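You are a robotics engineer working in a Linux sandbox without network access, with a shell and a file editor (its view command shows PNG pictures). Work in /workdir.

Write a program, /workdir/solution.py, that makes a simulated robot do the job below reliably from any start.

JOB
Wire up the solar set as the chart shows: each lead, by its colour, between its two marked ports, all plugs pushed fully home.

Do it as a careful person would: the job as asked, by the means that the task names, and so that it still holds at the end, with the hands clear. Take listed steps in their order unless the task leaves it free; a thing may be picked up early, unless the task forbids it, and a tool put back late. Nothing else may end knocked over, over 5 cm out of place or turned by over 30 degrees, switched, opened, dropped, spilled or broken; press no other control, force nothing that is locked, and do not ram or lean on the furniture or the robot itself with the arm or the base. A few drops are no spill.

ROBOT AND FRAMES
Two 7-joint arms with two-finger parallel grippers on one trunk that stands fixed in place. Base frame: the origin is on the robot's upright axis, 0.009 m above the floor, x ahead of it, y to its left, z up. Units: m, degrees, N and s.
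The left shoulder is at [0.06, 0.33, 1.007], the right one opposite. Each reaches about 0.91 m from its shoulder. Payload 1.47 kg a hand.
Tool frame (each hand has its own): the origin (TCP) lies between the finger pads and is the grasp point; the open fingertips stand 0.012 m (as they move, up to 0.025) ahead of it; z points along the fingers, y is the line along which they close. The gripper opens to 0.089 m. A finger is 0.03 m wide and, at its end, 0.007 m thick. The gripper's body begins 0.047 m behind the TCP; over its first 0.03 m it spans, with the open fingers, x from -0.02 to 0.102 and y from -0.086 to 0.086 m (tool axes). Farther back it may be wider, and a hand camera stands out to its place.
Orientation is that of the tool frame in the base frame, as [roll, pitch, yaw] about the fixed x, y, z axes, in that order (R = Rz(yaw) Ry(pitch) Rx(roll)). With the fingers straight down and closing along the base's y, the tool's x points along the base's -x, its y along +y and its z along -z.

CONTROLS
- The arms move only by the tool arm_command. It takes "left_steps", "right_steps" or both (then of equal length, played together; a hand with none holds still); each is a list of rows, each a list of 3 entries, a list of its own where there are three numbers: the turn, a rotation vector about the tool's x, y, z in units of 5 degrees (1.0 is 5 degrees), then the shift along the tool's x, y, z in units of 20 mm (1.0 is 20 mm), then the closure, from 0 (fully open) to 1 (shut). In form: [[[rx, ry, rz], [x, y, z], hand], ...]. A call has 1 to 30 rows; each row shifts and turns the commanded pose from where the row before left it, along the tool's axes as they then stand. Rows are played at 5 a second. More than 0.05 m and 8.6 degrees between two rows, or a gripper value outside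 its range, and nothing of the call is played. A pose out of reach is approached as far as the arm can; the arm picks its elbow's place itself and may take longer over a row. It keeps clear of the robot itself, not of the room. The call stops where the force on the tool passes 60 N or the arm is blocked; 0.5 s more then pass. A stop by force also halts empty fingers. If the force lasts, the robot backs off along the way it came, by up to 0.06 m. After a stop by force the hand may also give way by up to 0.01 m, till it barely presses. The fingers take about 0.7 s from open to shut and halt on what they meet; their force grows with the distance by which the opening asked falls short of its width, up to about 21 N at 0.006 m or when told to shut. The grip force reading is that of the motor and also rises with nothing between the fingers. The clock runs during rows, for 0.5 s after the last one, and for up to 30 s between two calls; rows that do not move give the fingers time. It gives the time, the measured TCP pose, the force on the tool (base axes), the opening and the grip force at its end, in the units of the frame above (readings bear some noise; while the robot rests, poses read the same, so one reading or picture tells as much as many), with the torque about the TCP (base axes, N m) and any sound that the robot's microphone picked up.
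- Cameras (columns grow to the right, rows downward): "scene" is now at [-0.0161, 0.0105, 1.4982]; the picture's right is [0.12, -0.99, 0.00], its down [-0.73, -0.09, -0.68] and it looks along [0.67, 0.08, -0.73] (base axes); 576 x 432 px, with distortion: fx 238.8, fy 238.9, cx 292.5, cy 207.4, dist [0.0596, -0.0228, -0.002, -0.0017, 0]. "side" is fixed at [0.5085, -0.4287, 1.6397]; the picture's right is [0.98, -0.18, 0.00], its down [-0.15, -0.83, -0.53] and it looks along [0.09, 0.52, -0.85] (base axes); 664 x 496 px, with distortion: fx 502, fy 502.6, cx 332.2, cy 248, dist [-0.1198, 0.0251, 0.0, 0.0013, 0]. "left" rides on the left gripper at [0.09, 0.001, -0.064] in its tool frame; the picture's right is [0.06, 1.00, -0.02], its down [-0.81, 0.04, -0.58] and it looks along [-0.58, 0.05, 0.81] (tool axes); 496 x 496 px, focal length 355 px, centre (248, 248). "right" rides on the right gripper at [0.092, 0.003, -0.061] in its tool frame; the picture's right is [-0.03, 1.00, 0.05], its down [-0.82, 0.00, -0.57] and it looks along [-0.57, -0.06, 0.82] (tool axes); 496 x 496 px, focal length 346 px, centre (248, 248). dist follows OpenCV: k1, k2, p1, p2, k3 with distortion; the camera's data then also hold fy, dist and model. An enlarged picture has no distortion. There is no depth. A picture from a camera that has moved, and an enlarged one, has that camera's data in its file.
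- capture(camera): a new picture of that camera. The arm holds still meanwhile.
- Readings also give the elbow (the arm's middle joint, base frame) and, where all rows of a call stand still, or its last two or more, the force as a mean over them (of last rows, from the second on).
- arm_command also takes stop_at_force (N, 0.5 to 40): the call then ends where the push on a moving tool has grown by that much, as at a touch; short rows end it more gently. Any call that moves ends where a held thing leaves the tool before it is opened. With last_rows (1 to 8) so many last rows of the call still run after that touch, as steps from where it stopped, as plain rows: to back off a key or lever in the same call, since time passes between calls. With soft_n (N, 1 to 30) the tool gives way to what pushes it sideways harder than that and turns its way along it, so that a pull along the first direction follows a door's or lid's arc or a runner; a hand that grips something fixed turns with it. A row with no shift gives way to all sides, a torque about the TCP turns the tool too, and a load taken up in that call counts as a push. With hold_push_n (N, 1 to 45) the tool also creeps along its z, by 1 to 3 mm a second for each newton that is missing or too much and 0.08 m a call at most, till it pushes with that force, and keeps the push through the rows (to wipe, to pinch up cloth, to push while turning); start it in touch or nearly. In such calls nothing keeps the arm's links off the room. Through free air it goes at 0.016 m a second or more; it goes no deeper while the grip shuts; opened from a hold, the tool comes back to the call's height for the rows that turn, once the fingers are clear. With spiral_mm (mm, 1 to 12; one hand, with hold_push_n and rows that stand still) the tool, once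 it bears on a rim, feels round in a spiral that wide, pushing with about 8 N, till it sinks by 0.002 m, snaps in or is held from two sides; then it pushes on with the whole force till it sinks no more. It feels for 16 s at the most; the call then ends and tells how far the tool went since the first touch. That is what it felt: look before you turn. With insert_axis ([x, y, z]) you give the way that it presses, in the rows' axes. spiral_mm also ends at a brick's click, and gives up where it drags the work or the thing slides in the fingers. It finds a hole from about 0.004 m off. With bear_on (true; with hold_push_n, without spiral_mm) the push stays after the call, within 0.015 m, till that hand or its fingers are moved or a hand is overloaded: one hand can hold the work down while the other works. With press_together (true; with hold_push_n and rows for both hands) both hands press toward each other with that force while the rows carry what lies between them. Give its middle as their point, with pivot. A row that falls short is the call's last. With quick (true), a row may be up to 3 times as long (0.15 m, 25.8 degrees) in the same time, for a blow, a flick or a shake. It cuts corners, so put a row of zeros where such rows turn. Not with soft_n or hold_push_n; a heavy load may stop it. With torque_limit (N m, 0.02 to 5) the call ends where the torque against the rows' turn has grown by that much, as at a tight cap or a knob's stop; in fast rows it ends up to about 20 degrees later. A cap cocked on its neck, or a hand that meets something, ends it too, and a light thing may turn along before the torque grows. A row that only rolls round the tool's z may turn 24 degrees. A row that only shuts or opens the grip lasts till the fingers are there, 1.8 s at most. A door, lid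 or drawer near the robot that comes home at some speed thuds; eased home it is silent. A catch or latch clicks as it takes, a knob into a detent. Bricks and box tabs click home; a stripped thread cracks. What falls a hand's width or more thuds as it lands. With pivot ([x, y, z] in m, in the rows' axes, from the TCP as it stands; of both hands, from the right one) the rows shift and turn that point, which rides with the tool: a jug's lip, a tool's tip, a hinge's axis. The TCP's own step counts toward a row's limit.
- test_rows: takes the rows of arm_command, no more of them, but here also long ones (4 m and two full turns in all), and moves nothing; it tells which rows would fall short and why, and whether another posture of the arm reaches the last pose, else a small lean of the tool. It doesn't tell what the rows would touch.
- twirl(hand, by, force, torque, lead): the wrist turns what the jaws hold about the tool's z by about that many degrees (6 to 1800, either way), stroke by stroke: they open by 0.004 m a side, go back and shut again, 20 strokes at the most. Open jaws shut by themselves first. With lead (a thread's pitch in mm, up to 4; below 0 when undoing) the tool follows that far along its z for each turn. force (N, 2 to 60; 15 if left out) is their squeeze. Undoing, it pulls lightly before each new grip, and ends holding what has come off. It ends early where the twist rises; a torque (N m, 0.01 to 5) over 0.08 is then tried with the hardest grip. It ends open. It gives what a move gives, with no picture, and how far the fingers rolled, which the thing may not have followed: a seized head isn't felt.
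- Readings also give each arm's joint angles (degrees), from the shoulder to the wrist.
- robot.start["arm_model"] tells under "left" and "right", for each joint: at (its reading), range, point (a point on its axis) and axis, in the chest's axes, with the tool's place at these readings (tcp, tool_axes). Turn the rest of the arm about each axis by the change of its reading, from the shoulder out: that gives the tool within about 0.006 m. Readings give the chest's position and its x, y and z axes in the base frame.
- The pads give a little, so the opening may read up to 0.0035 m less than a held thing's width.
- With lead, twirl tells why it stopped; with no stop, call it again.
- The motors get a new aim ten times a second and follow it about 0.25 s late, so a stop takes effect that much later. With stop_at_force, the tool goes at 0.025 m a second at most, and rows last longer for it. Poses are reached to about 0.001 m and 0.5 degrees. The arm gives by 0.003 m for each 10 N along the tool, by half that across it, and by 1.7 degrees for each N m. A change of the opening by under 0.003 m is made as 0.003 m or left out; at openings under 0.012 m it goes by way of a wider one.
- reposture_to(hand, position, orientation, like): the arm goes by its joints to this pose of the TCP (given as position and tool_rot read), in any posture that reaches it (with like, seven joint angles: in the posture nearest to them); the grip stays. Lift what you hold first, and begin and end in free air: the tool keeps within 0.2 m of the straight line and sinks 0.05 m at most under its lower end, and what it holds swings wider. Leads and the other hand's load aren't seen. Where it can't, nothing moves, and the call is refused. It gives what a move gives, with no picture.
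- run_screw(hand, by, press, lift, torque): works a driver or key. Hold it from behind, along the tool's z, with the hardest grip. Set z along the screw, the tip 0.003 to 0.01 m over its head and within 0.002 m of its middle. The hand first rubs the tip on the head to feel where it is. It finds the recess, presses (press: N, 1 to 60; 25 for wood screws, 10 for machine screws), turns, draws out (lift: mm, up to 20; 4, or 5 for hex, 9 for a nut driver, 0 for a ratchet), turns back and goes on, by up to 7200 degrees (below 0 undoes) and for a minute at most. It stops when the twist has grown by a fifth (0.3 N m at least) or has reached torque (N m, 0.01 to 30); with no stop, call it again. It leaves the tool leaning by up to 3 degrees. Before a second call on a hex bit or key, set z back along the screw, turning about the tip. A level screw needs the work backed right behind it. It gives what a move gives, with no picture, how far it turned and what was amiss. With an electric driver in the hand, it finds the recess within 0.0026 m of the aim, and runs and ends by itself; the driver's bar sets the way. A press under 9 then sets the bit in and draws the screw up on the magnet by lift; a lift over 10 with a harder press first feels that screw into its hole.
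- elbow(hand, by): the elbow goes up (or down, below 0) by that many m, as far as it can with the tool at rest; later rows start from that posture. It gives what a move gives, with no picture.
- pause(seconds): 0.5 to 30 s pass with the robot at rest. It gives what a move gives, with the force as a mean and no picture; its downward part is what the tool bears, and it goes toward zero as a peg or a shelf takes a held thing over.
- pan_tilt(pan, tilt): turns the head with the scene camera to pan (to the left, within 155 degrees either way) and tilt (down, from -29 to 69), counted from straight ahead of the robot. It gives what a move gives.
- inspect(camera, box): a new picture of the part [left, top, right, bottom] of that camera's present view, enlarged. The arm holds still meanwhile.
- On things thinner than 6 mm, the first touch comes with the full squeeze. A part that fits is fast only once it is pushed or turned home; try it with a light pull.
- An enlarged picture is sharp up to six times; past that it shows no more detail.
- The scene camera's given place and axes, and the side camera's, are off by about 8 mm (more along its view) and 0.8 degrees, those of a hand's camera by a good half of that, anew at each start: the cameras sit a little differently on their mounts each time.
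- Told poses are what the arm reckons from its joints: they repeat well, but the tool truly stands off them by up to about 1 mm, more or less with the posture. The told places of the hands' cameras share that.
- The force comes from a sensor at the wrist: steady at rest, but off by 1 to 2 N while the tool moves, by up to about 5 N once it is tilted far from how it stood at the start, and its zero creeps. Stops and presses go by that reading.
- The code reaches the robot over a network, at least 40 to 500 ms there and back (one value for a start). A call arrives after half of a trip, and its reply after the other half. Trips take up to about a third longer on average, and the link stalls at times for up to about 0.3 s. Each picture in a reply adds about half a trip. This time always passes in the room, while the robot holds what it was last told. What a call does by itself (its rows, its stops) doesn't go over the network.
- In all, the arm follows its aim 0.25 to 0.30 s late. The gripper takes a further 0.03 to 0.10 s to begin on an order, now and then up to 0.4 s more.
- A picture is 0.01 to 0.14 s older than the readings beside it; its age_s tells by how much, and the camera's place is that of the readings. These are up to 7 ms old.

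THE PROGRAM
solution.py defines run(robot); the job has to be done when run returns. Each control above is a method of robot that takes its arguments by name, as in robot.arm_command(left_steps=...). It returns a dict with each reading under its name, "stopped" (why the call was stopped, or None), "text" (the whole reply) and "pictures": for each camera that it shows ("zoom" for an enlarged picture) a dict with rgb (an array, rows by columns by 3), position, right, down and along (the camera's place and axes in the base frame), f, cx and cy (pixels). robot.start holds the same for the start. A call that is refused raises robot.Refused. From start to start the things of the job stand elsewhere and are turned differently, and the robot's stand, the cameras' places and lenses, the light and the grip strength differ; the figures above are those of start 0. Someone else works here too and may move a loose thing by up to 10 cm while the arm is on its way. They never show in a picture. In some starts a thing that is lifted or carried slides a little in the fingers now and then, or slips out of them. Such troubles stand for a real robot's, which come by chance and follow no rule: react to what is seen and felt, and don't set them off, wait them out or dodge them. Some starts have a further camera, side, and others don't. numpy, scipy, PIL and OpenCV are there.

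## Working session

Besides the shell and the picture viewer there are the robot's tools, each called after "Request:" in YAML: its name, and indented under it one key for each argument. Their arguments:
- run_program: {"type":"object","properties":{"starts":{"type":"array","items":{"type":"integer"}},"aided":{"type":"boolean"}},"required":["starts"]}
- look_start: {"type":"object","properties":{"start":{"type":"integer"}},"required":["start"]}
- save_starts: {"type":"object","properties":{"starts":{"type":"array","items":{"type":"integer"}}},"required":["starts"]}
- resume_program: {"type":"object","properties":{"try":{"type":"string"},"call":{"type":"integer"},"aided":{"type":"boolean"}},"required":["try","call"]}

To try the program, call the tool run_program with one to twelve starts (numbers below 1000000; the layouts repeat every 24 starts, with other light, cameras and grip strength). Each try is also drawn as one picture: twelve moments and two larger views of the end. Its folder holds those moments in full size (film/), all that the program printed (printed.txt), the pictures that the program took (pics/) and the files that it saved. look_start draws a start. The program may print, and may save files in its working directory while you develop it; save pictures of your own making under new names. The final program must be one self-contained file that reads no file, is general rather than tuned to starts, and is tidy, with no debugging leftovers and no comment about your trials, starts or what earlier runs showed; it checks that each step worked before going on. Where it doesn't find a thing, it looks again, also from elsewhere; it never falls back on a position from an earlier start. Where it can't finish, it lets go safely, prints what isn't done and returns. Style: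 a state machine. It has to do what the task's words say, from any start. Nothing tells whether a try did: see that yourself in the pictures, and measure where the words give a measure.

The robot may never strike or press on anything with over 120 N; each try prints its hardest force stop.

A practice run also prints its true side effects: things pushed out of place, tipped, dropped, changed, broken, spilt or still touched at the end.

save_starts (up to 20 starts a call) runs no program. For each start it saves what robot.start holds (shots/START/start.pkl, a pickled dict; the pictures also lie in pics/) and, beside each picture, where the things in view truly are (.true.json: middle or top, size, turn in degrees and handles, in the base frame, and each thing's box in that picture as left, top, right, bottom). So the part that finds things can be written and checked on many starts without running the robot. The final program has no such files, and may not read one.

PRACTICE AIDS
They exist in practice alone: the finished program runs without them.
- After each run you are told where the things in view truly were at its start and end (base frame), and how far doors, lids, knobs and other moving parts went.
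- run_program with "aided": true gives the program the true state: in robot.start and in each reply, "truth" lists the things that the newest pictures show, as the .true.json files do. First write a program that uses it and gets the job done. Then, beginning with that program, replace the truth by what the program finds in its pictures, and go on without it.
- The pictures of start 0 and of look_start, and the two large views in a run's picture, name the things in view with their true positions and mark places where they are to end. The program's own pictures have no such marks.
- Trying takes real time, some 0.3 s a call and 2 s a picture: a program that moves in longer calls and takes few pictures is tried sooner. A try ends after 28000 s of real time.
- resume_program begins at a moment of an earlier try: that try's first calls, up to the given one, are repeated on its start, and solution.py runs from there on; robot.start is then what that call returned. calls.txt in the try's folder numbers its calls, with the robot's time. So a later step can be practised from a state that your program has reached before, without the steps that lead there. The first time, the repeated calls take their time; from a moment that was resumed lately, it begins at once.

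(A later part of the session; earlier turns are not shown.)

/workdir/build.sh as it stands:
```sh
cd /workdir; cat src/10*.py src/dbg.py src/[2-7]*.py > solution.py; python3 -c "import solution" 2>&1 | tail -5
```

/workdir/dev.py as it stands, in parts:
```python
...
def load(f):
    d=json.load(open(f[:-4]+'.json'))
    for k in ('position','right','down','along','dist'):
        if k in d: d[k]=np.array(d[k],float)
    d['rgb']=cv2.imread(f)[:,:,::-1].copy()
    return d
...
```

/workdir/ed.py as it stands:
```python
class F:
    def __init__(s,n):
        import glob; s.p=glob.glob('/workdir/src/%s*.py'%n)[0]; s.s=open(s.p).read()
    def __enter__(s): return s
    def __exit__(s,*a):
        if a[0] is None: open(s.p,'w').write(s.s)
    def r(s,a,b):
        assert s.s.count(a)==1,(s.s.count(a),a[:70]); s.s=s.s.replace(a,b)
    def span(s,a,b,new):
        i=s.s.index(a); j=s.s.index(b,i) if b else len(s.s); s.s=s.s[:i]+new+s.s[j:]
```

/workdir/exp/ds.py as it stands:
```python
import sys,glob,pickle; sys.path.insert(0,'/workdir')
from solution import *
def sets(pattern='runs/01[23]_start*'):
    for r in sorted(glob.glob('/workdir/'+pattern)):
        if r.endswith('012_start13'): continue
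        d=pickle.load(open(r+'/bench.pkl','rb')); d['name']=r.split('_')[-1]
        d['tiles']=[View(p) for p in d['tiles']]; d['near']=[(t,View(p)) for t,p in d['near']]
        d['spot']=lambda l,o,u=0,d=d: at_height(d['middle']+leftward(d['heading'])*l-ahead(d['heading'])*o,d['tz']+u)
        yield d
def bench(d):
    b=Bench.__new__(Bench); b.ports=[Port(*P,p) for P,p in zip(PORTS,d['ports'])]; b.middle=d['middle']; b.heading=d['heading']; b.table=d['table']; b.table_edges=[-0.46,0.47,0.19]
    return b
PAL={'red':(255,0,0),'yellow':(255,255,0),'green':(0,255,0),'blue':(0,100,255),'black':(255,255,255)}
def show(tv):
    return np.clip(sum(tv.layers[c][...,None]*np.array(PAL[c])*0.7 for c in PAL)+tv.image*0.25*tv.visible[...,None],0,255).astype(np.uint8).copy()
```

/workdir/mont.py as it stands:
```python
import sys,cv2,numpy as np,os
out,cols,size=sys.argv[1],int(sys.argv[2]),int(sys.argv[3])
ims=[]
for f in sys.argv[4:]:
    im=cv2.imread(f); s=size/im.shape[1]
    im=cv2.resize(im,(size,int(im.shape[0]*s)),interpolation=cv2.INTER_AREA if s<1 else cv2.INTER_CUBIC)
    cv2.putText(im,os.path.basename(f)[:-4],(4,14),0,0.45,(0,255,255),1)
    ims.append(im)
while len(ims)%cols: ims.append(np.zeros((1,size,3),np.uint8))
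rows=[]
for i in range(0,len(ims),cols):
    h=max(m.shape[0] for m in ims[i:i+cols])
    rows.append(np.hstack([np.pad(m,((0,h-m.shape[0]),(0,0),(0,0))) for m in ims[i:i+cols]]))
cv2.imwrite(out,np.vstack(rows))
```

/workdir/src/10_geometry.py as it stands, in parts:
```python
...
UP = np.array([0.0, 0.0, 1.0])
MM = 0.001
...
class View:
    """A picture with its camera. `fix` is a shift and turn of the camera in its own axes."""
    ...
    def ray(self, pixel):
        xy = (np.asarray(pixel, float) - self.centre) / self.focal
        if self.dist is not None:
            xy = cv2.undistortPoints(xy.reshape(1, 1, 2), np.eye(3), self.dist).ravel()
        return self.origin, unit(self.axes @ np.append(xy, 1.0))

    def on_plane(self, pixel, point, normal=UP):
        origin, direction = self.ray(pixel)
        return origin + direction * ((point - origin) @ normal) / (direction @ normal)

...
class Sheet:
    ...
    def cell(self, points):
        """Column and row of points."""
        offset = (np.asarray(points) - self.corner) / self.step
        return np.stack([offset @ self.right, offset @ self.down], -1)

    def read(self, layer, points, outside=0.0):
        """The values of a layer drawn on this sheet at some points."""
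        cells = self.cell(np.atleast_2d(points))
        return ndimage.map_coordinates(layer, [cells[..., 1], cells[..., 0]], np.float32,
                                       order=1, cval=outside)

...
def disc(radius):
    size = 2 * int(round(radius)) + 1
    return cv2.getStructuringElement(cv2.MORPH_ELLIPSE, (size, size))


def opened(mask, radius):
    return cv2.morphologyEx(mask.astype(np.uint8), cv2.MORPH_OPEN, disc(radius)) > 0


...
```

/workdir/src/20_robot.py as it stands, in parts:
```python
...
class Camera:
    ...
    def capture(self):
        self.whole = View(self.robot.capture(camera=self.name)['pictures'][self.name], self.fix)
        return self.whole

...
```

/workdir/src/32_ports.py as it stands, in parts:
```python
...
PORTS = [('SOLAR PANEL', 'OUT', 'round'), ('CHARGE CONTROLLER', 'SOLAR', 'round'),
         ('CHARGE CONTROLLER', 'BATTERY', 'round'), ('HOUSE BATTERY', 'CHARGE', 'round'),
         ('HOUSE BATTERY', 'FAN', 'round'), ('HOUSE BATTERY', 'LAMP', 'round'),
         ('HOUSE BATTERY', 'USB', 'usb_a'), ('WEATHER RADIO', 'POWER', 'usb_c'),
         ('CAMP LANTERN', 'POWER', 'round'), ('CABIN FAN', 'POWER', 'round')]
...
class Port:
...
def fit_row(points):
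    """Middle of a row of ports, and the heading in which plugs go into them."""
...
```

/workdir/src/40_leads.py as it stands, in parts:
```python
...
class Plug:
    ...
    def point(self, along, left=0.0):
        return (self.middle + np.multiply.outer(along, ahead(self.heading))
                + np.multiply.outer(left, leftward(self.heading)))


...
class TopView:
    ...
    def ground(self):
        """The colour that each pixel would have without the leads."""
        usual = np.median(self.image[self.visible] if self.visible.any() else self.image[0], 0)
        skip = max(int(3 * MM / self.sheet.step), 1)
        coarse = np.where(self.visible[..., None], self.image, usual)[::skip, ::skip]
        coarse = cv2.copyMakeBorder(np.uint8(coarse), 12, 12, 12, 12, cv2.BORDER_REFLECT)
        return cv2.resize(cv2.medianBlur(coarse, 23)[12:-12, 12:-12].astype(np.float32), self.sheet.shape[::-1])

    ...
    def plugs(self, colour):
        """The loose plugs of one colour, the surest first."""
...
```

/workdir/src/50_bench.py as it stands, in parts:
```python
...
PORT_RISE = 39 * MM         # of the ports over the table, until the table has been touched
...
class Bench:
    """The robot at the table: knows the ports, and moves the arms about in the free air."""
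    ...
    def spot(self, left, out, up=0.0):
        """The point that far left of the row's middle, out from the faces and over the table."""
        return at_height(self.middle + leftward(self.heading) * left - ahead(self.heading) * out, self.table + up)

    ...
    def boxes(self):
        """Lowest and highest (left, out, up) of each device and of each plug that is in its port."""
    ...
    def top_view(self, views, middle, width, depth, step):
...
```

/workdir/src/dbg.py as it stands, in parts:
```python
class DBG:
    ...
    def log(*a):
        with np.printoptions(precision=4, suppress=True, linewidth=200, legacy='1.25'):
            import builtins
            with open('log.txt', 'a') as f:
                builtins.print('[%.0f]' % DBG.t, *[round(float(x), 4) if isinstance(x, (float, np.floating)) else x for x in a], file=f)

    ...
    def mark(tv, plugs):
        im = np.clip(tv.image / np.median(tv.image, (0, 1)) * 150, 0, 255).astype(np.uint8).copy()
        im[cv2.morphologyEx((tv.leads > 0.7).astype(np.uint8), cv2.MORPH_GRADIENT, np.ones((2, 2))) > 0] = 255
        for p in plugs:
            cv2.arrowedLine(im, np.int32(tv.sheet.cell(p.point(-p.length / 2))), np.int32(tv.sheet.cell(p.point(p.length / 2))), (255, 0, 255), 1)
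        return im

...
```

View /tmp/m.png

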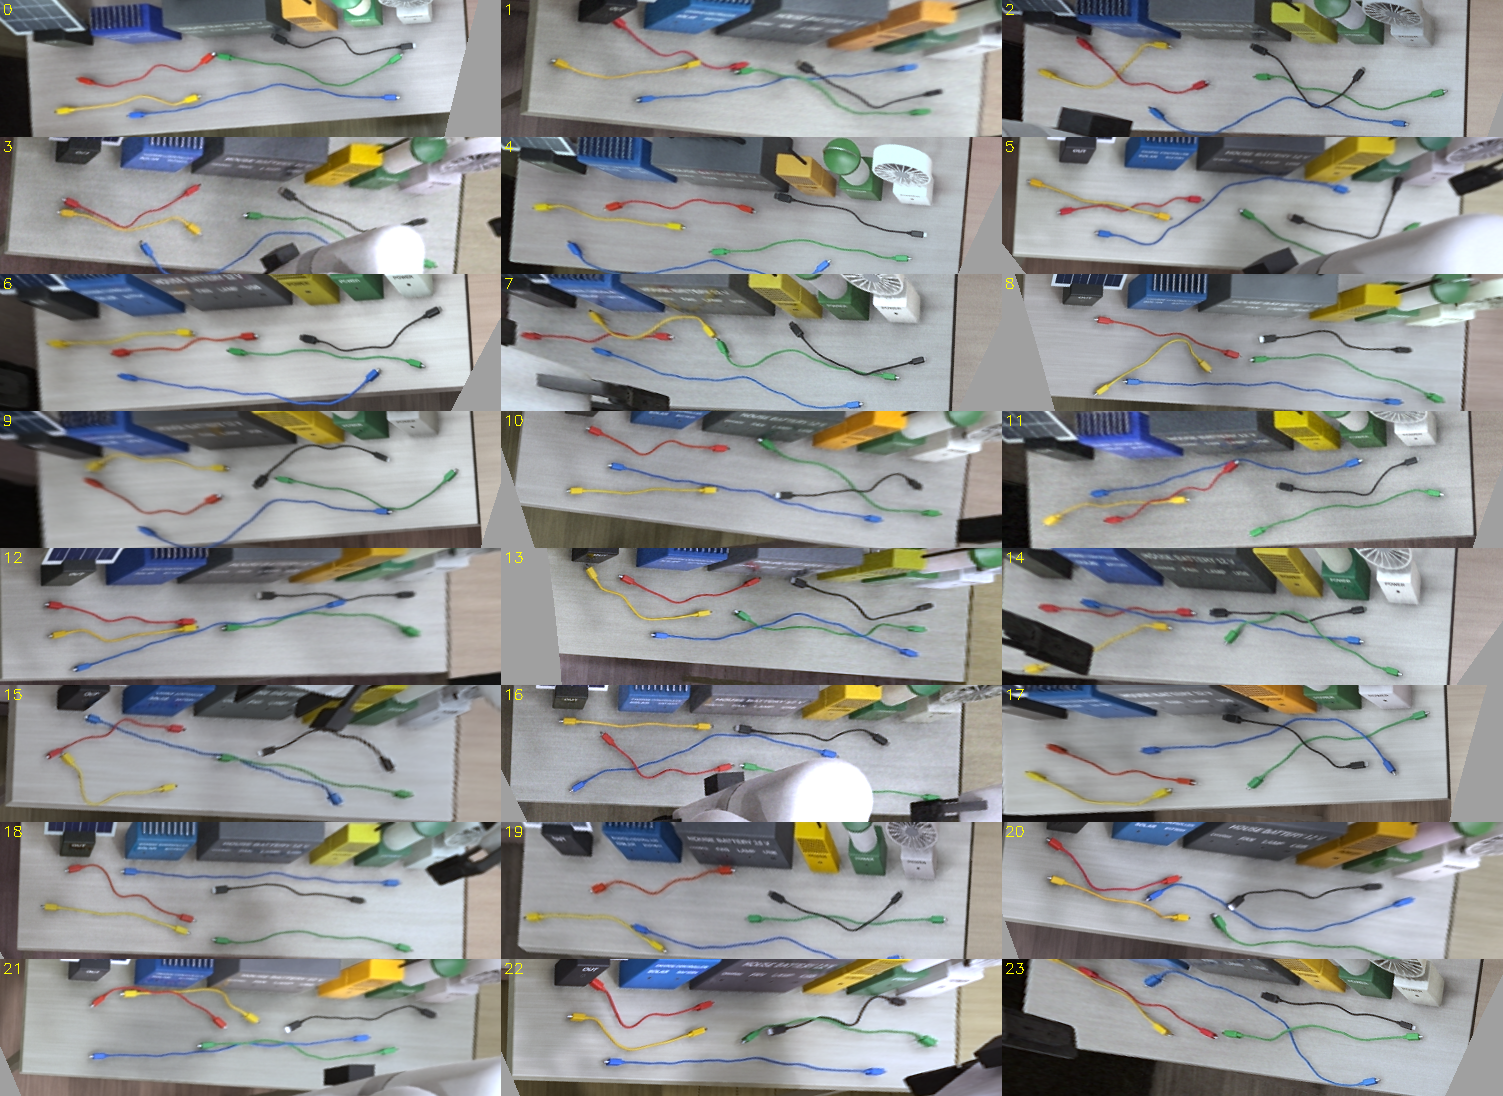

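```bash
cd /workdir; grep -v -e "MSG right \['stops so far: [0-9], the hardest at 75 N'\]" -e choose runs/015_start18/log.txt | grep -B6 -A1 'STOP.*passed its limit' | grep -v MSG | tail -n +9 | cut -c1-130; python3 mont.py /tmp/m.png 2 750 runs/015_start18/d039_survey.jpg runs/015_start18/d040_survey.jpg $(grep -e '^\[17[0-5][0-9]\] pic' -e '^\[21[0-4][0-9]\] pic' -e '^\[209[0-9]\] pic' runs/015_start18/log.txt | awk '{printf "runs/015_start18/d%03d_survey.jpg ",$3}') 2>&1 | tail -3; cat exp/base.py | head -40
```

```text
[1622] >> survey 
[1626] pic 72
[1626] >> drag_lead ('CABIN FAN POWER', 'right')
[1634] drag 2 [-0.3112  0.0237  0.006 ] [-0.3412  0.1553  0.006 ] 0.0 [ 0.    -0.5   -0.866]
[1644] touch -0.7175 0.7472 [-0.2  0.9  0.1] True
[1648] STOP [ 0.2644 -0.6932  0.7797] [ 0.   1.1 -0.2] stopped in row 1 (right hand): the force on the tool passed its limit at 60
[1648] drag width 0.0
--
[1708] >> recover 
[1711] >> survey 
[1715] pic 76
[1715] >> drag_lead ('HOUSE BATTERY FAN', 'right')
[1723] drag 10 [0.2246 0.0287 0.006 ] [0.2246 0.1357 0.006 ] 0.0 [ 0.     0.5   -0.866]
[1731] STOP [ 0.6271 -0.2952  0.806 ] [-8.1  2.1  7.5] stopped in row 1 (right hand): the force on the tool passed its limit at 62
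[1732] touch 29.3336 0.7772 [-5.3  1.9  5.7] True
--
[2105] >> recover 
[2108] >> survey 
[2112] pic 91
[2112] >> drag_lead ('CABIN FAN POWER', 'right')
[2120] drag 14 [-0.2639  0.021   0.006 ] [-0.3539  0.1135  0.006 ] 0.0 [ 0.2962 -0.5    -0.8138]
[2127] STOP [ 0.2944 -0.6609  0.8149] [0.9 2.5 2.8] stopped in row 13 (right hand): the force on the tool passed its limit at 60 N
[2128] touch 33.2964 0.7812 [1.  1.4 1.9] True
import numpy as np, cv2, pickle
from scipy.spatial.transform import Rotation as Rot

def unit(v):
    v=np.asarray(v,float); return v/np.linalg.norm(v)
def tool_R(yaw,tilt,roll=0):
    """fingers down, camera behind, heading yaw; tilt leans the fingers forward"""
    R0=np.array([[-1,0,0],[0,1,0],[0,0,-1.]])
    return Rot.from_euler('z',yaw,degrees=True).as_matrix()@Rot.from_euler('x',roll,degrees=True).as_matrix()@Rot.from_euler('y',-tilt,degrees=True).as_matrix()@R0
class Rb:
    def __init__(s,robot):
        s.r=robot; s.last=robot.start; s.grip={'left':0,'right':0}; s.n=0
    def pose(s,h):
        return np.array(s.last[h+'_position']),Rot.from_euler('xyz',s.last[h+'_tool_rot'],degrees=True).as_matrix()
    def rows(s,h,p,R=None,step=0.04,ang=7.5,grip=None):
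        p0,R0=s.pose(h)
        if R is None: R=R0
        if grip is not None: s.grip[h]=grip
        p=np.array(p,float)
        rv=Rot.from_matrix(R0.T@R).as_rotvec()
        n=max(1,int(np.ceil(max(np.linalg.norm(p-p0)/step,np.degrees(np.linalg.norm(rv))/ang))))
        rows=[];Rc=R0
        for i in range(n):
            rows.append([list(map(float,np.degrees(rv)/n/5)),list(map(float,Rc.T@(p-p0)/n/0.02)),float(s.grip[h])])
            Rc=Rc@Rot.from_rotvec(rv/n).as_matrix()
        return rows
    def move(s,h,p,R=None,step=0.04,ang=7.5,grip=None,**kw):
        rows=s.rows(h,p,R,step,ang,grip)
        for i in range(0,len(rows),30):
            s.last=s.r.arm_command(**{h+'_steps':rows[i:i+30]},**kw)
            if s.last['stopped']: break
        q,Q=s.pose(h)
        print('move',h,'t',s.last['t'],'err mm',np.round((q-p)*1000,1),'rot',None if R is None else np.round(np.degrees(Rot.from_matrix(Q@R.T).as_rotvec()),1),'F',s.last[h+'_force'],'w',s.last[h+'_width'],(s.last['stopped'] or '')[:60]) if s.n==0 else 0
        return s.last
    def setgrip(s,h,g):
        s.grip[h]=g
        s.last=s.r.arm_command(**{h+'_steps':[[[0,0,0],[0,0,0],g]]*2})
        print('grip',g,s.last[h+'_width'],s.last[h+'_gripper_force'],s.last[h+'_force'],s.last[h+'_position'])
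    def cap(s,c):
        o=s.r.capture(camera=c); return o['pictures'][c]
```

View /tmp/m.png

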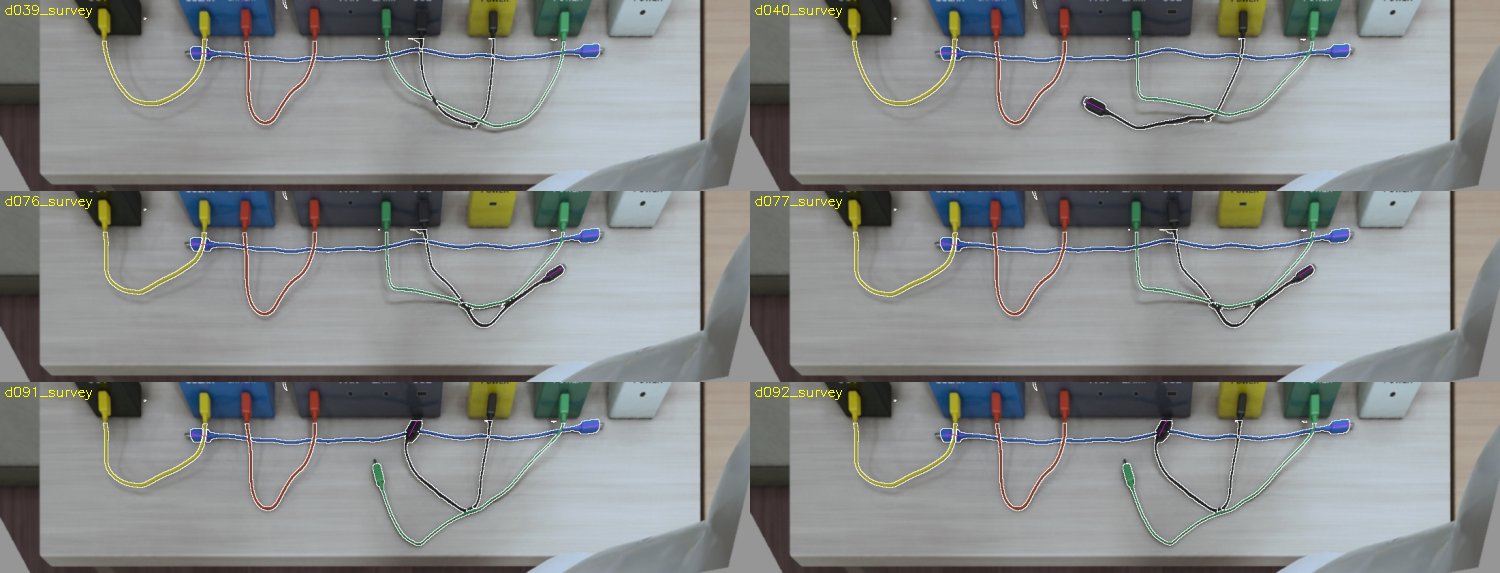

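```bash
cd /workdir; grep '>> take_plug' runs/015_start0/log.txt | head -1; cat > solution.py <<'E'
import numpy as np
from scipy.spatial.transform import Rotation as Rot
def run(robot):
    h='left'; st=robot.start; log=open('log.txt','w')
    print([k for k in st if not k.startswith(('left','right'))], list(st.get('pictures',{})),file=log)
    R=Rot.from_euler('xyz',st[h+'_tool_rot'],degrees=True).as_matrix()
    f=R[:,2]*[1,1,0]; f/=np.linalg.norm(f); up=np.array([0,0,1.]); l=np.cross(up,f); B=np.array([f,l,up])
    p0=np.array(st[h+'_position']); aim=np.zeros(3)
    def go(to,n=1,tag='',grip=1,truth=False,**kw):
        nonlocal aim
        d=(np.array(to)-aim)/1000@B
        r=robot.arm_command(**{h+'_steps':[[[0,0,0],list(map(float,R.T@d/n/0.02)),grip]]*n},**kw); aim=np.array(to,float)
        Q=Rot.from_euler('xyz',r[h+'_tool_rot'],degrees=True).as_matrix()
        T=''
        if truth:
            t=robot.capture(camera=h)['truth']; t=t if isinstance(t,list) else t['things']
            t=min([x for x in t if 'plug' in x['name']],key=lambda x:np.linalg.norm(x['centre']-p0))
            T=((B@(t['centre']-p0))*1000).round(0),t['yaw'],t['tilt']
        print(tag,aim.round(1),((B@(r[h+'_position']-p0))*1000).round(1),Rot.from_matrix(R.T@Q).as_rotvec(degrees=True).round(1),(B@r[h+'_force']).round(1),[x for x in r['text'].splitlines() if x.startswith('heard')],T,(r['stopped'] or '')[:50],file=log)
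        return r
    for off in ((0,0),(2.5,0),(-1.5,0),(0,2)):
        go((0,*off),5,'start',truth=True)
        for x in range(3,24,2):
            r=go((x,off[0],off[1]),1)
            if 'snap' in r['text'] or f@r[h+'_force']<-(36 if off==(0,0) else 25): break
        go(aim,1,'end',truth=True)
        go((-6,*off),12,'out')
E

```

```text
[149] >> take_plug ('HOUSE BATTERY CHARGE', 'left')
```

Request:
resume_program:
  try: "015_start0"
  call: 157
  aided: true

```text
start 0: the program ran to its end; ended at 249 s after 57 calls; force stops 0; side effects: red lead b is still touched; picture: runs/016_start0/film.png
truly, at the start (base frame, m): yellow lead middle [0.524, 0.368, 0.734]; yellow plug middle [0.499, 0.51, 0.737], turned 11.0 degrees; yellow plug middle [0.54, 0.229, 0.737], turned -158.0 degrees; red lead middle [0.588, 0.33, 0.734]; red plug middle [0.567, 0.467, 0.737], turned -13.0 degrees; red plug middle [0.631, 0.2, 0.737], turned -139.0 degrees; blue lead middle [0.551, 0.073, 0.734]; blue plug middle [0.498, 0.351, 0.737], turned 9.0 degrees; blue plug middle [0.565, -0.209, 0.737], turned -177.0 degrees; green lead middle [0.613, -0.033, 0.734]; green plug middle [0.636, 0.163, 0.737], turned -4.0 degrees; green plug middle [0.651, -0.215, 0.737], turned -144.0 degrees; black lead middle [0.673, -0.096, 0.734]; black plug middle [0.681, 0.043, 0.736], turned -22.0 degrees; black plug middle [0.68, -0.237, 0.736], turned -172.0 degrees
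truly, at the end (base frame, m): yellow lead middle [0.522, 0.368, 0.734]; yellow plug middle [0.499, 0.511, 0.737], turned 8.0 degrees; yellow plug middle [0.54, 0.229, 0.737], turned -157.0 degrees; red lead middle [0.568, 0.278, 0.747]; red plug middle [0.565, 0.409, 0.737], turned -30.0 degrees; red plug middle [0.646, 0.193, 0.77], turned -83.0 degrees; blue lead middle [0.551, 0.073, 0.734]; blue plug middle [0.498, 0.351, 0.737], turned 9.0 degrees; blue plug middle [0.565, -0.209, 0.737], turned -177.0 degrees; green lead middle [0.613, -0.033, 0.734]; green plug middle [0.636, 0.163, 0.737], turned -4.0 degrees; green plug middle [0.651, -0.215, 0.737], turned -144.0 degrees; black lead middle [0.673, -0.096, 0.734]; black plug middle [0.681, 0.043, 0.736], turned -22.0 degrees; black plug middle [0.68, -0.237, 0.736], turned -172.0 degrees
```

```bash
cd /workdir; cat runs/016*/log.txt
```

```text
['stopped', 'text', 't', 'chest position', 'chest axes', 'head pan, tilt', 'truth', 'pictures', 'arm_model'] []
start [0. 0. 0.] [0.  0.  0.1] [0. 0. 0.] [-0.2 -0.1  0.1] [] (array([ 18.,  -1., -23.]), -83.0, 92) 
 [3. 0. 0.] [ 1.9 -0.6  0. ] [-0.1 -0.1 -0. ] [-1.1 -0.3 -0.9] []  
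 [5. 0. 0.] [ 3.2 -0.2 -0.2] [ 0.  -0.2 -0. ] [-3.8  0.4  0.4] []  
 [7. 0. 0.] [ 3.7 -0.3 -0.5] [ 0.  -0.4  0.1] [-6.3  0.4  0.1] []  
 [9. 0. 0.] [ 4.7 -0.9 -0.7] [ 0.  -0.5  0.1] [-7.7  0.6  0.4] []  
 [11.  0.  0.] [ 5.3 -0.7 -1. ] [ 0.1 -0.6  0.2] [-10.3   1.1   1.2] []  
 [13.  0.  0.] [ 6.  -0.9 -0.9] [ 0.1 -0.8  0.3] [-14.3   1.6   2.9] []  
 [15.  0.  0.] [ 6.7 -0.9 -0.8] [ 0.2 -0.9  0.3] [-18.4   2.1   4.4] []  
 [17.  0.  0.] [ 9.  -0.7 -0.9] [ 0.2 -0.9  0.2] [-17.3   1.9   4.5] []  
 [19.  0.  0.] [10.9 -0.6 -0.5] [ 0.2 -0.9  0.2] [-16.6   2.    4.2] ['heard: snap']  
end [19.  0.  0.] [11.  -0.6 -0.5] [ 0.2 -0.9  0.2] [-16.5   1.9   4.1] [] (array([ 29.,  -1., -24.]), -83.0, 92) 
out [-6.  0.  0.] [-6.9 -0.7  0.2] [ 0.1 -0.1  0.1] [ 0.2  0.2 -0.7] ['heard: pop']  
start [0.  2.5 0. ] [-0.4  2.1 -0.1] [ 0.1 -0.1  0.1] [ 0.1  0.1 -0.6] [] (array([ 18.,   1., -23.]), -83.0, 92) 
 [3.  2.5 0. ] [ 1.8  2.2 -0.4] [ 0.1 -0.1  0.1] [-0.   0.5 -0.4] []  
 [5.  2.5 0. ] [ 2.3  1.5 -0.5] [ 0.1 -0.3  0.1] [-2.8  0.3 -0.3] []  
 [7.  2.5 0. ] [ 3.1  0.5 -0.7] [-0.  -0.5  0.2] [-5.1  0.1 -0.2] []  
 [9.  2.5 0. ] [ 3.8  0.  -0.8] [-0.1 -0.6  0.3] [-8.3 -0.6  0.7] []  
 [11.   2.5  0. ] [ 5.2 -0.2 -0.7] [-0.2 -0.6  0.4] [-9.9 -0.7  1.4] []  
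 [13.   2.5  0. ] [ 5.6 -0.6 -0.7] [-0.2 -0.7  0.4] [-13.2  -0.1   2.9] []  
 [15.   2.5  0. ] [ 6.2 -0.5 -0.6] [-0.1 -0.8  0.4] [-15.8   0.2   3.8] []  
 [17.   2.5  0. ] [ 7.2 -0.7 -0.5] [-0.  -1.   0.4] [-19.8   1.3   5.2] []  
 [19.   2.5  0. ] [10.3 -0.3 -0.6] [-0.3 -0.7  0.4] [-16.4   0.4   5.6] ['heard: snap']  
end [19.   2.5  0. ] [10.6 -0.3 -0.6] [-0.2 -0.7  0.4] [-16.2   0.2   5.1] [] (array([ 29.,  -1., -24.]), -84.0, 91) 
out [-6.   2.5  0. ] [-7.5  1.6 -0.6] [ 0.1 -0.1  0.1] [ 0.1  0.1 -0.5] ['heard: pop']  
start [ 0.  -1.5  0. ] [-1.3 -2.1 -0.5] [ 0.1 -0.1  0.1] [ 0.   0.1 -0.4] [] (array([ 17.,  -2., -24.]), -83.0, 92) 
 [ 3.  -1.5  0. ] [ 1.6 -1.5 -0.6] [ 0.1 -0.1  0.1] [-0.4  0.  -0.7] []  
 [ 5.  -1.5  0. ] [ 2.6 -1.6 -1. ] [ 0.1 -0.3  0.1] [-2.8  0.3  0.1] []  
 [ 7.  -1.5  0. ] [ 3.1 -2.1 -1.2] [ 0.2 -0.3  0.1] [-5.7  0.8  1.2] []  
 [ 9.  -1.5  0. ] [ 3.3 -2.  -1.1] [ 0.1 -0.6  0.2] [-8.4  1.   1.1] []  
 [11.  -1.5  0. ] [ 5.2 -1.2 -0.8] [ 0.3 -0.5  0.1] [-10.1   2.4   3. ] []  
 [13.  -1.5  0. ] [ 5.6 -1.1 -0.7] [ 0.3 -0.6  0.1] [-12.9   2.4   4. ] []  
 [15.  -1.5  0. ] [ 6.1 -1.1 -0.7] [ 0.3 -0.7  0.1] [-16.4   2.7   5. ] []  
 [17.  -1.5  0. ] [ 7.2 -0.8 -0.6] [ 0.4 -0.8  0.1] [-19.8   2.9   6.5] []  
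 [19.  -1.5  0. ] [ 9.8 -1.2 -0.6] [ 0.4 -0.7  0.1] [-16.8   3.    5.6] ['heard: snap']  
end [19.  -1.5  0. ] [10.2 -1.2 -0.6] [ 0.4 -0.7  0.1] [-16.3   3.2   5.5] [] (array([ 29.,  -1., -24.]), -83.0, 92) 
out [-6.  -1.5  0. ] [-8.  -2.1 -0.5] [ 0.1 -0.1  0.1] [ 0.1  0.1 -0.2] ['heard: pop']  
start [0. 0. 2.] [-1.8 -0.6  1.5] [ 0.1 -0.1  0.1] [-0.1  0.1 -0.1] [] (array([ 16.,  -1., -22.]), -83.0, 92) 
 [3. 0. 2.] [ 0.9 -0.6  1.3] [ 0.1 -0.1  0.1] [ 0.   0.1 -0.2] []  
 [5. 0. 2.] [ 2.1 -0.8  1.2] [ 0.1 -0.2  0.1] [-1.4  0.2 -0.1] []  
 [7. 0. 2.] [ 2.5 -0.8  0.7] [ 0.1 -0.3  0.1] [-3.6  0.5 -0.4] []  
 [9. 0. 2.] [ 3.5 -1.   0.4] [ 0.1 -0.6  0.2] [-7.5  1.  -0.4] []  
 [11.  0.  2.] [ 4.4 -1.1 -0.3] [ 0.1 -0.7  0.2] [-8.   1.  -0.7] []  
 [13.  0.  2.] [ 5.3 -0.6 -0.6] [ 0.1 -0.8  0.2] [-11.2   0.5   0.1] []  
 [15.  0.  2.] [ 5.9 -0.7 -0.5] [ 0.2 -0.9  0.2] [-14.4   1.2   1.5] []  
 [17.  0.  2.] [ 6.6 -1.  -0.5] [ 0.2 -1.1  0.3] [-18.1   2.    2.9] []  
 [19.  0.  2.] [ 8.4 -0.8 -0.4] [ 0.2 -1.1  0.3] [-17.2   1.9   1.9] []  
 [21.  0.  2.] [10.5 -0.8 -0.5] [ 0.2 -1.1  0.3] [-16.8   1.8   1.9] ['heard: snap']  
end [21.  0.  2.] [11.  -0.6 -0.5] [ 0.1 -1.1  0.3] [-15.9   1.8   2.2] [] (array([ 29.,  -1., -24.]), -83.0, 91) 
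out [-6.  0.  2.] [-8.3 -0.7  1.4] [ 0.1 -0.1  0.1] [ 0.3  0.1 -0.2] ['heard: pop']  
```

```bash
cd /workdir; grep -n -e 'pic 91' -B8 -A6 runs/015_start13/log.txt | cut -c1-170; tail -4 runs/015_start13/log.txt | cut -c1-170;  grep -h -e test_rows runs/015_*/log.txt | cut -c1-210 | sed -n '1~6p' | head -12; grep -c test_rows runs/015_*/log.txt; cat exp/tv.py | head -40; ls runs/015_start0/pics | head -5; ls runs/015_start0/pics | wc -l
```

```text
498-[1485] pic 89
499-[1485] >> choose 
500-[1485] choose [('black', 'POWER', 'l', 7.9)] stuck []
501-[1485] >> measure_port 
502-[1485] >> take_plug ('WEATHER RADIO POWER', 'left')
503-[1492] SETBACK the black plug is no longer where it was seen
504-[1492] >> recover 
505-[1492] >> survey 
506:[1497] pic 91
507-[1497] >> choose 
508-[1497] >> check_all 
509-[1503] gap CABIN FAN POWER 0.2908 True
510-[1506] gap CAMP LANTERN POWER 0.9066 True
511-[1509] gap HOUSE BATTERY LAMP 5.2181 False
512-[1517] boot 0.0031 [0.3 0.1 0. ]
[1690] gap CHARGE CONTROLLER SOLAR 0.1116 True
[1693] SETBACK the left hand cannot get over the lead
[1693] >> finish 
[1698] END [1, 1, 5, 5, 1, 1, 14, 14, 1, 1] [1, 1, 1, 0, 0, 0, 0, 0, 1, 1] 57.6533
[51] test_rows right hand would fall short: row 5, 6 (row 5: the arm would meet the robot's body; short by 0.008 m and 0.0 degrees; another posture of the arm reaches the last pose)
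[150] test_rows right hand would fall short: row 1, 2, 3 (row 1: the arm would meet the robot's body; short by 0.054 m and 8.0 degrees; another posture of the arm reaches the last pose)
[1156] test_rows right hand would fall short: row 2 (row 2: joint 2, 4 at its end (1 is at the shoulder); short by 0.011 m and 0.0 degrees; another posture of the arm reaches the last pose)
runs/015_start0/log.txt:0
runs/015_start13/log.txt:0
runs/015_start18/log.txt:16
runs/015_start5/log.txt:2
import sys,time; sys.path.insert(0,'/workdir/exp')
from ds import *
ims=[];E=[];N=[];K=[];KN=[]
for d in sets():
    b=bench(d); t0=time.process_time()
    b.table_edges=b.find_table_edges(d["tiles"]); print(np.round(b.table_edges,3),end=" "); tv=b.top_view(d["tiles"],b.spot(0,0.09,0.005),1.1,0.28,1*MM)
    im=show(tv)
    for c in COLOURS:
        T=[t for t in d['truth'] if t['name']==c+' plug']
        P=tv.plugs(c)
        for t in T:
            m=[p for p in P if level_distance(p.middle,t['centre'])<0.012]
            if not m: print('miss',d['name'],c,b.out_of(np.array(t['centre'])).round(3)); continue
            p=m[0]; P.remove(p); e=p.middle-t['centre']; h=t['yaw']+90
            E.append([e@ahead(h)*1000,e@leftward(h)*1000,wrap(p.heading-h),p.score])
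            if c=='black': K.append((round(t['size'][0]*1000),round(p.width*1000,1)))
            cv2.arrowedLine(im,np.int32(tv.sheet.cell(p.middle)),np.int32(tv.sheet.cell(p.point(0.03))),(255,0,255),1)
        for p in P: print('false',d['name'],c,p.score,b.left_of(p.middle),b.out_of(p.middle))
        cv2.polylines(im,[np.int32(tv.sheet.cell(tv.cord(c)))],False,(0,255,255),1)
    ims.append(cv2.resize(im,None,fx=.7,fy=.7,interpolation=cv2.INTER_AREA)); t1=time.process_time()
    for t,v in d['near']:
        c=np.array(t['centre']); tv=b.top_view([v],c,0.14,0.14,0.35*MM)
        m=[p for p in tv.plugs(t['name'].split()[0]) if level_distance(p.middle,c)<0.012]
        if not m: print('near miss',d['name'],t['name']); continue
        p=m[0]; e=p.middle-c; h=t['yaw']+90
        N.append([e@ahead(h)*1000,e@leftward(h)*1000,wrap(p.heading-h),p.score,p.width*1000-t['size'][0]*1000,p.length/t['size'][2]])
        if p.colour=='black': KN.append((round(t['size'][0]*1000),round(p.width*1000,1)))
np.set_printoptions(precision=2,suppress=True,legacy='1.25')
print(t1-t0,time.process_time()-t1)
for A in (E,N): print(len(A)); print(np.percentile(A,[0,5,50,95,100],axis=0))
print(sorted(K)); print(sorted(KN))
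ims=ims[1:3]+ims[5:6]+ims[9:10]
cv2.imwrite('v/a1.png',np.vstack([np.hstack(ims[i:i+2]) for i in range(0,len(ims),2)])[...,::-1])
000_left.json
000_left.png
000_right.json
000_right.png
000_scene.json
704
```

```bash
cd /workdir; sh build.sh; cat > exp/col.py <<'E'
import sys; sys.path.insert(0,'/workdir/exp')
from ds import *
import collections
np.set_printoptions(precision=2,suppress=True,legacy='1.25',linewidth=150)
S=collections.defaultdict(list)
for d in sets():
    b=bench(d); b.obstacles=b.boxes()
    tv=b.top_view(d["tiles"],b.spot(0,0.09,0.005),1.1,0.28,1*MM)
    items=[('head',t,tv) for t in d['truth'] if 'plug' in t['name']]+[('hand',t,b.top_view([v],np.array(t['centre']),0.12,0.12,0.35*MM)) for t,v in d['near']]
    for k,t,v in items:
        g=v.ground() if k=='hand' or not hasattr(v,'g') else v.g; v.g=g
        c,r=np.int32(v.sheet.cell(np.array(t['centre'])))
        q=np.median(((v.image+2)/(g+2))[r-2:r+3,c-2:c+3],(0,1))
        S[k,t['name']].append([q.max(),q.mean(),q.min(),np.ptp(q),np.ptp(q)/q.max()])
for k in sorted(S): print(k,len(S[k]),*[n+str(np.percentile(np.array(S[k])[:,i],[0,50,100])) for i,n in enumerate(['max','mean','min','chroma','sat'])])
E
python3 exp/col.py 2>&1 | tail -12; python3 - <<'E'
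import cv2,numpy as np
for f,xy in (('0/d031',(175,170)),):
    im=cv2.imread('/workdir/runs/015_start%s_near.jpg'%f)[...,::-1]; print(im[xy[1],xy[0]]/150)
E
python3 mont.py /tmp/m.png 6 250 $(for s in 0 5 13 18; do python3 - $s <<'E'
import sys,re,glob
s=sys.argv[1]; L=open(f'/workdir/runs/015_start{s}/log.txt').read().splitlines(); out=[]
for i,l in enumerate(L):
    if 'SETBACK' in l and ('black plug is no' in l or 'black plug did not stay' in l):
        n=next((int(x.split()[-1]) for x in L[i:] if re.search(r'\] pic',x)),0)
        out+=glob.glob(f'runs/015_start{s}/d{n-1:03d}_near.jpg')
print(' '.join(out[:5:2] if s!='0' else out[2:5]))
E
done)
```

```text
('hand', 'black plug') 21 max[0.36 0.48 0.58] mean[0.34 0.45 0.52] min[0.32 0.43 0.49] chroma[0.01 0.04 0.09] sat[0.02 0.09 0.16]
('hand', 'blue plug') 19 max[1.01 1.3  1.42] mean[0.63 0.83 0.94] min[0.33 0.42 0.57] chroma[0.64 0.81 0.98] sat[0.59 0.66 0.7 ]
('hand', 'green plug') 20 max[0.76 1.03 1.1 ] mean[0.56 0.74 0.85] min[0.42 0.52 0.63] chroma[0.33 0.48 0.55] sat[0.42 0.47 0.53]
('hand', 'red plug') 22 max[0.93 1.21 1.36] mean[0.53 0.69 0.84] min[0.29 0.42 0.57] chroma[0.55 0.75 0.94] sat[0.55 0.65 0.73]
('hand', 'yellow plug') 21 max[1.15 1.32 1.51] mean[0.78 0.93 1.07] min[0.19 0.32 0.5 ] chroma[0.79 1.02 1.27] sat[0.65 0.76 0.86]
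('head', 'black plug') 22 max[0.29 0.37 0.51] mean[0.26 0.35 0.49] min[0.23 0.34 0.47] chroma[0.   0.03 0.07] sat[0.01 0.08 0.2 ]
('head', 'blue plug') 22 max[0.94 1.29 1.48] mean[0.6  0.8  0.94] min[0.26 0.41 0.51] chroma[0.64 0.86 1.05] sat[0.61 0.67 0.77]
('head', 'green plug') 22 max[0.75 1.   1.24] mean[0.52 0.73 0.88] min[0.37 0.51 0.59] chroma[0.38 0.48 0.66] sat[0.4  0.5  0.58]
('head', 'red plug') 22 max[1.02 1.24 1.37] mean[0.53 0.71 0.82] min[0.27 0.44 0.55] chroma[0.6  0.79 0.94] sat[0.56 0.63 0.77]
('head', 'yellow plug') 22 max[1.1  1.33 1.51] mean[0.74 0.92 1.11] min[0.12 0.29 0.54] chroma[0.83 1.04 1.37] sat[0.63 0.78 0.92]
[0.51333333 0.54666667 0.58666667]
```

View /tmp/m.png

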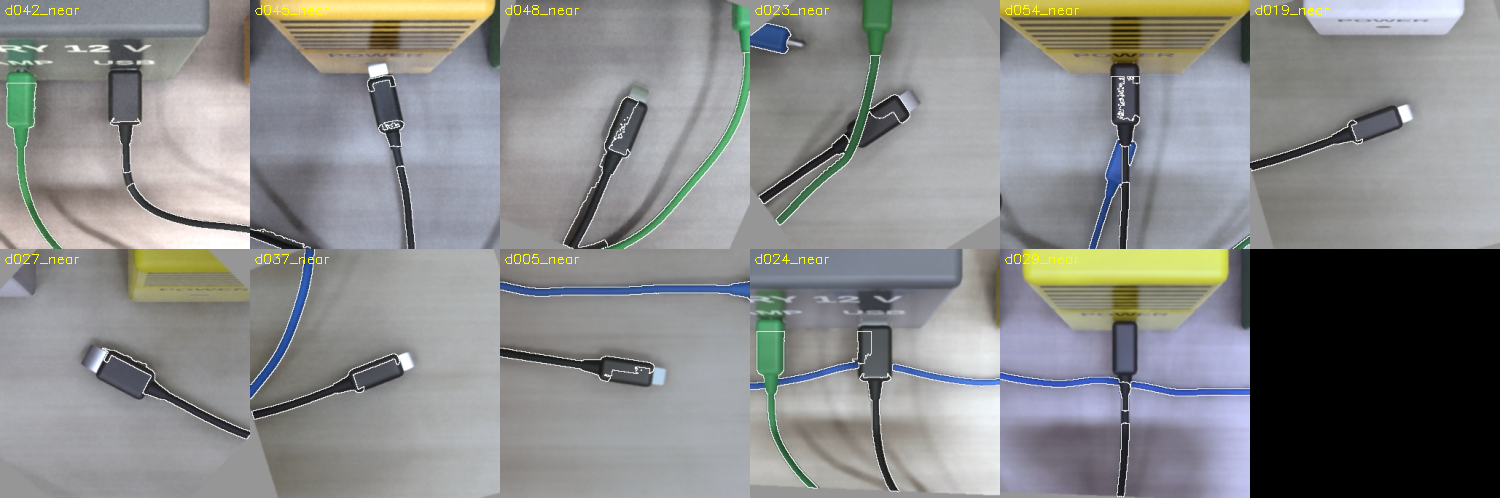

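```bash
cd /workdir; python3 - <<'E'
from ed import F
with F('40') as f:
    f.span("    shaded = grown(", "    return {colour: layer.astype", '''    shaded = grown(opened(vivid > 0.8, MM / step), 3.5 * MM / step)     # by the other leads
    grey = image.mean(-1) + 2
    sharp = grey < 0.62 * cv2.dilate(np.minimum(grey, ground.mean(-1) * 1.2), disc(MM / step + 2))
    core = opened((brightness < 0.4 + 0.12 * step / MM) & (vivid < 0.5) & ~shaded, MM / step)
    rim = sharp & (brightness < 0.62) & (vivid < 0.5) & ~shaded
    rim = ndimage.binary_propagation(core, mask=core | rim)
    glossy = opened(closed(rim, 9 * MM / step) & (brightness < 0.75) & (vivid < 0.5), 4.5 * MM / step)
    matt = np.clip((0.68 - brightness) / 0.16, 0, 1) * (1 - vivid) * grown(core, 4 * MM / step)
    layers['black'] = np.maximum(matt, glossy)
''')
with F('10') as f:
    f.r("def grown(", '''def closed(mask, radius):
    return cv2.morphologyEx(mask.astype(np.uint8), cv2.MORPH_CLOSE, disc(radius)) > 0


def grown(''')
E
sh build.sh; cat > exp/nv.py <<'E'
import sys,glob,pickle,json,os; sys.path.insert(0,'/workdir')
from solution import *
def bench_of(r):
    d=pickle.load(open(r+'/ports.pkl','rb'))
    b=Bench.__new__(Bench); b.ports=[Port(*P,p[2]) for P,p in zip(PORTS,d['ports'])]; b.middle,b.heading=fit_row([p.point for p in b.ports])
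    b.table=np.median([p.point[2] for p in b.ports])-PORT_RISE; b.table_edges=[-0.47,0.48,0.195]; b.obstacles=b.boxes(); return b
def nears(r):
    b=bench_of(r)
    for f in sorted(glob.glob(r+'/pics/*zoom*.json')):
        if 'true' in f: continue
        j=json.load(open(f))
        if not 0.2<j['position'][2]-b.table<0.37: continue
        j['rgb']=cv2.imread(f[:-5]+'.png')[...,::-1]; v=View(j)
        o,d=v.ray(v.size/2)
        if d[2]>-0.95: continue
        yield f,b,v,v.on_plane(v.size/2,UP*(b.table+0.007))
if __name__=='__main__':
    ims=[]
    for r in sorted(glob.glob('/workdir/runs/015*')):
        seen=[]
        for f,b,v,c in nears(r):
            if any(np.linalg.norm(c-s)<0.012 for s in seen): continue
            tv=b.top_view([v],c,0.12,0.12,0.35*MM)
            if tv.layers['black'].sum()<800: continue
            seen.append(c); P=tv.plugs('black'); tv.leads=tv.layers['black']
            im=cv2.resize(DBG.mark(tv,P),(187,187),interpolation=cv2.INTER_AREA)
            cv2.putText(im,' '.join('%.2f/%.0f'%(p.score,p.width*1000) for p in P),(2,180),0,0.45,(255,255,0),1); ims.append(im)
    print(len(ims)); ims=ims[:48]; ims+=[ims[0]*0]*(-len(ims)%8)
    cv2.imwrite('/tmp/m.png',np.vstack([np.hstack(ims[i:i+8]) for i in range(0,len(ims),8)])[...,::-1])
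E
ls runs/015_start0/pics | sed -n '20,23p'; time python3 exp/nv.py 2>&1 | tail -4
```

```text
009_scene.png
010_zoom.json
010_zoom.png
016_zoom.json
86
real	0m18.761s
user	0m17.983s
sys	0m0.532s
```

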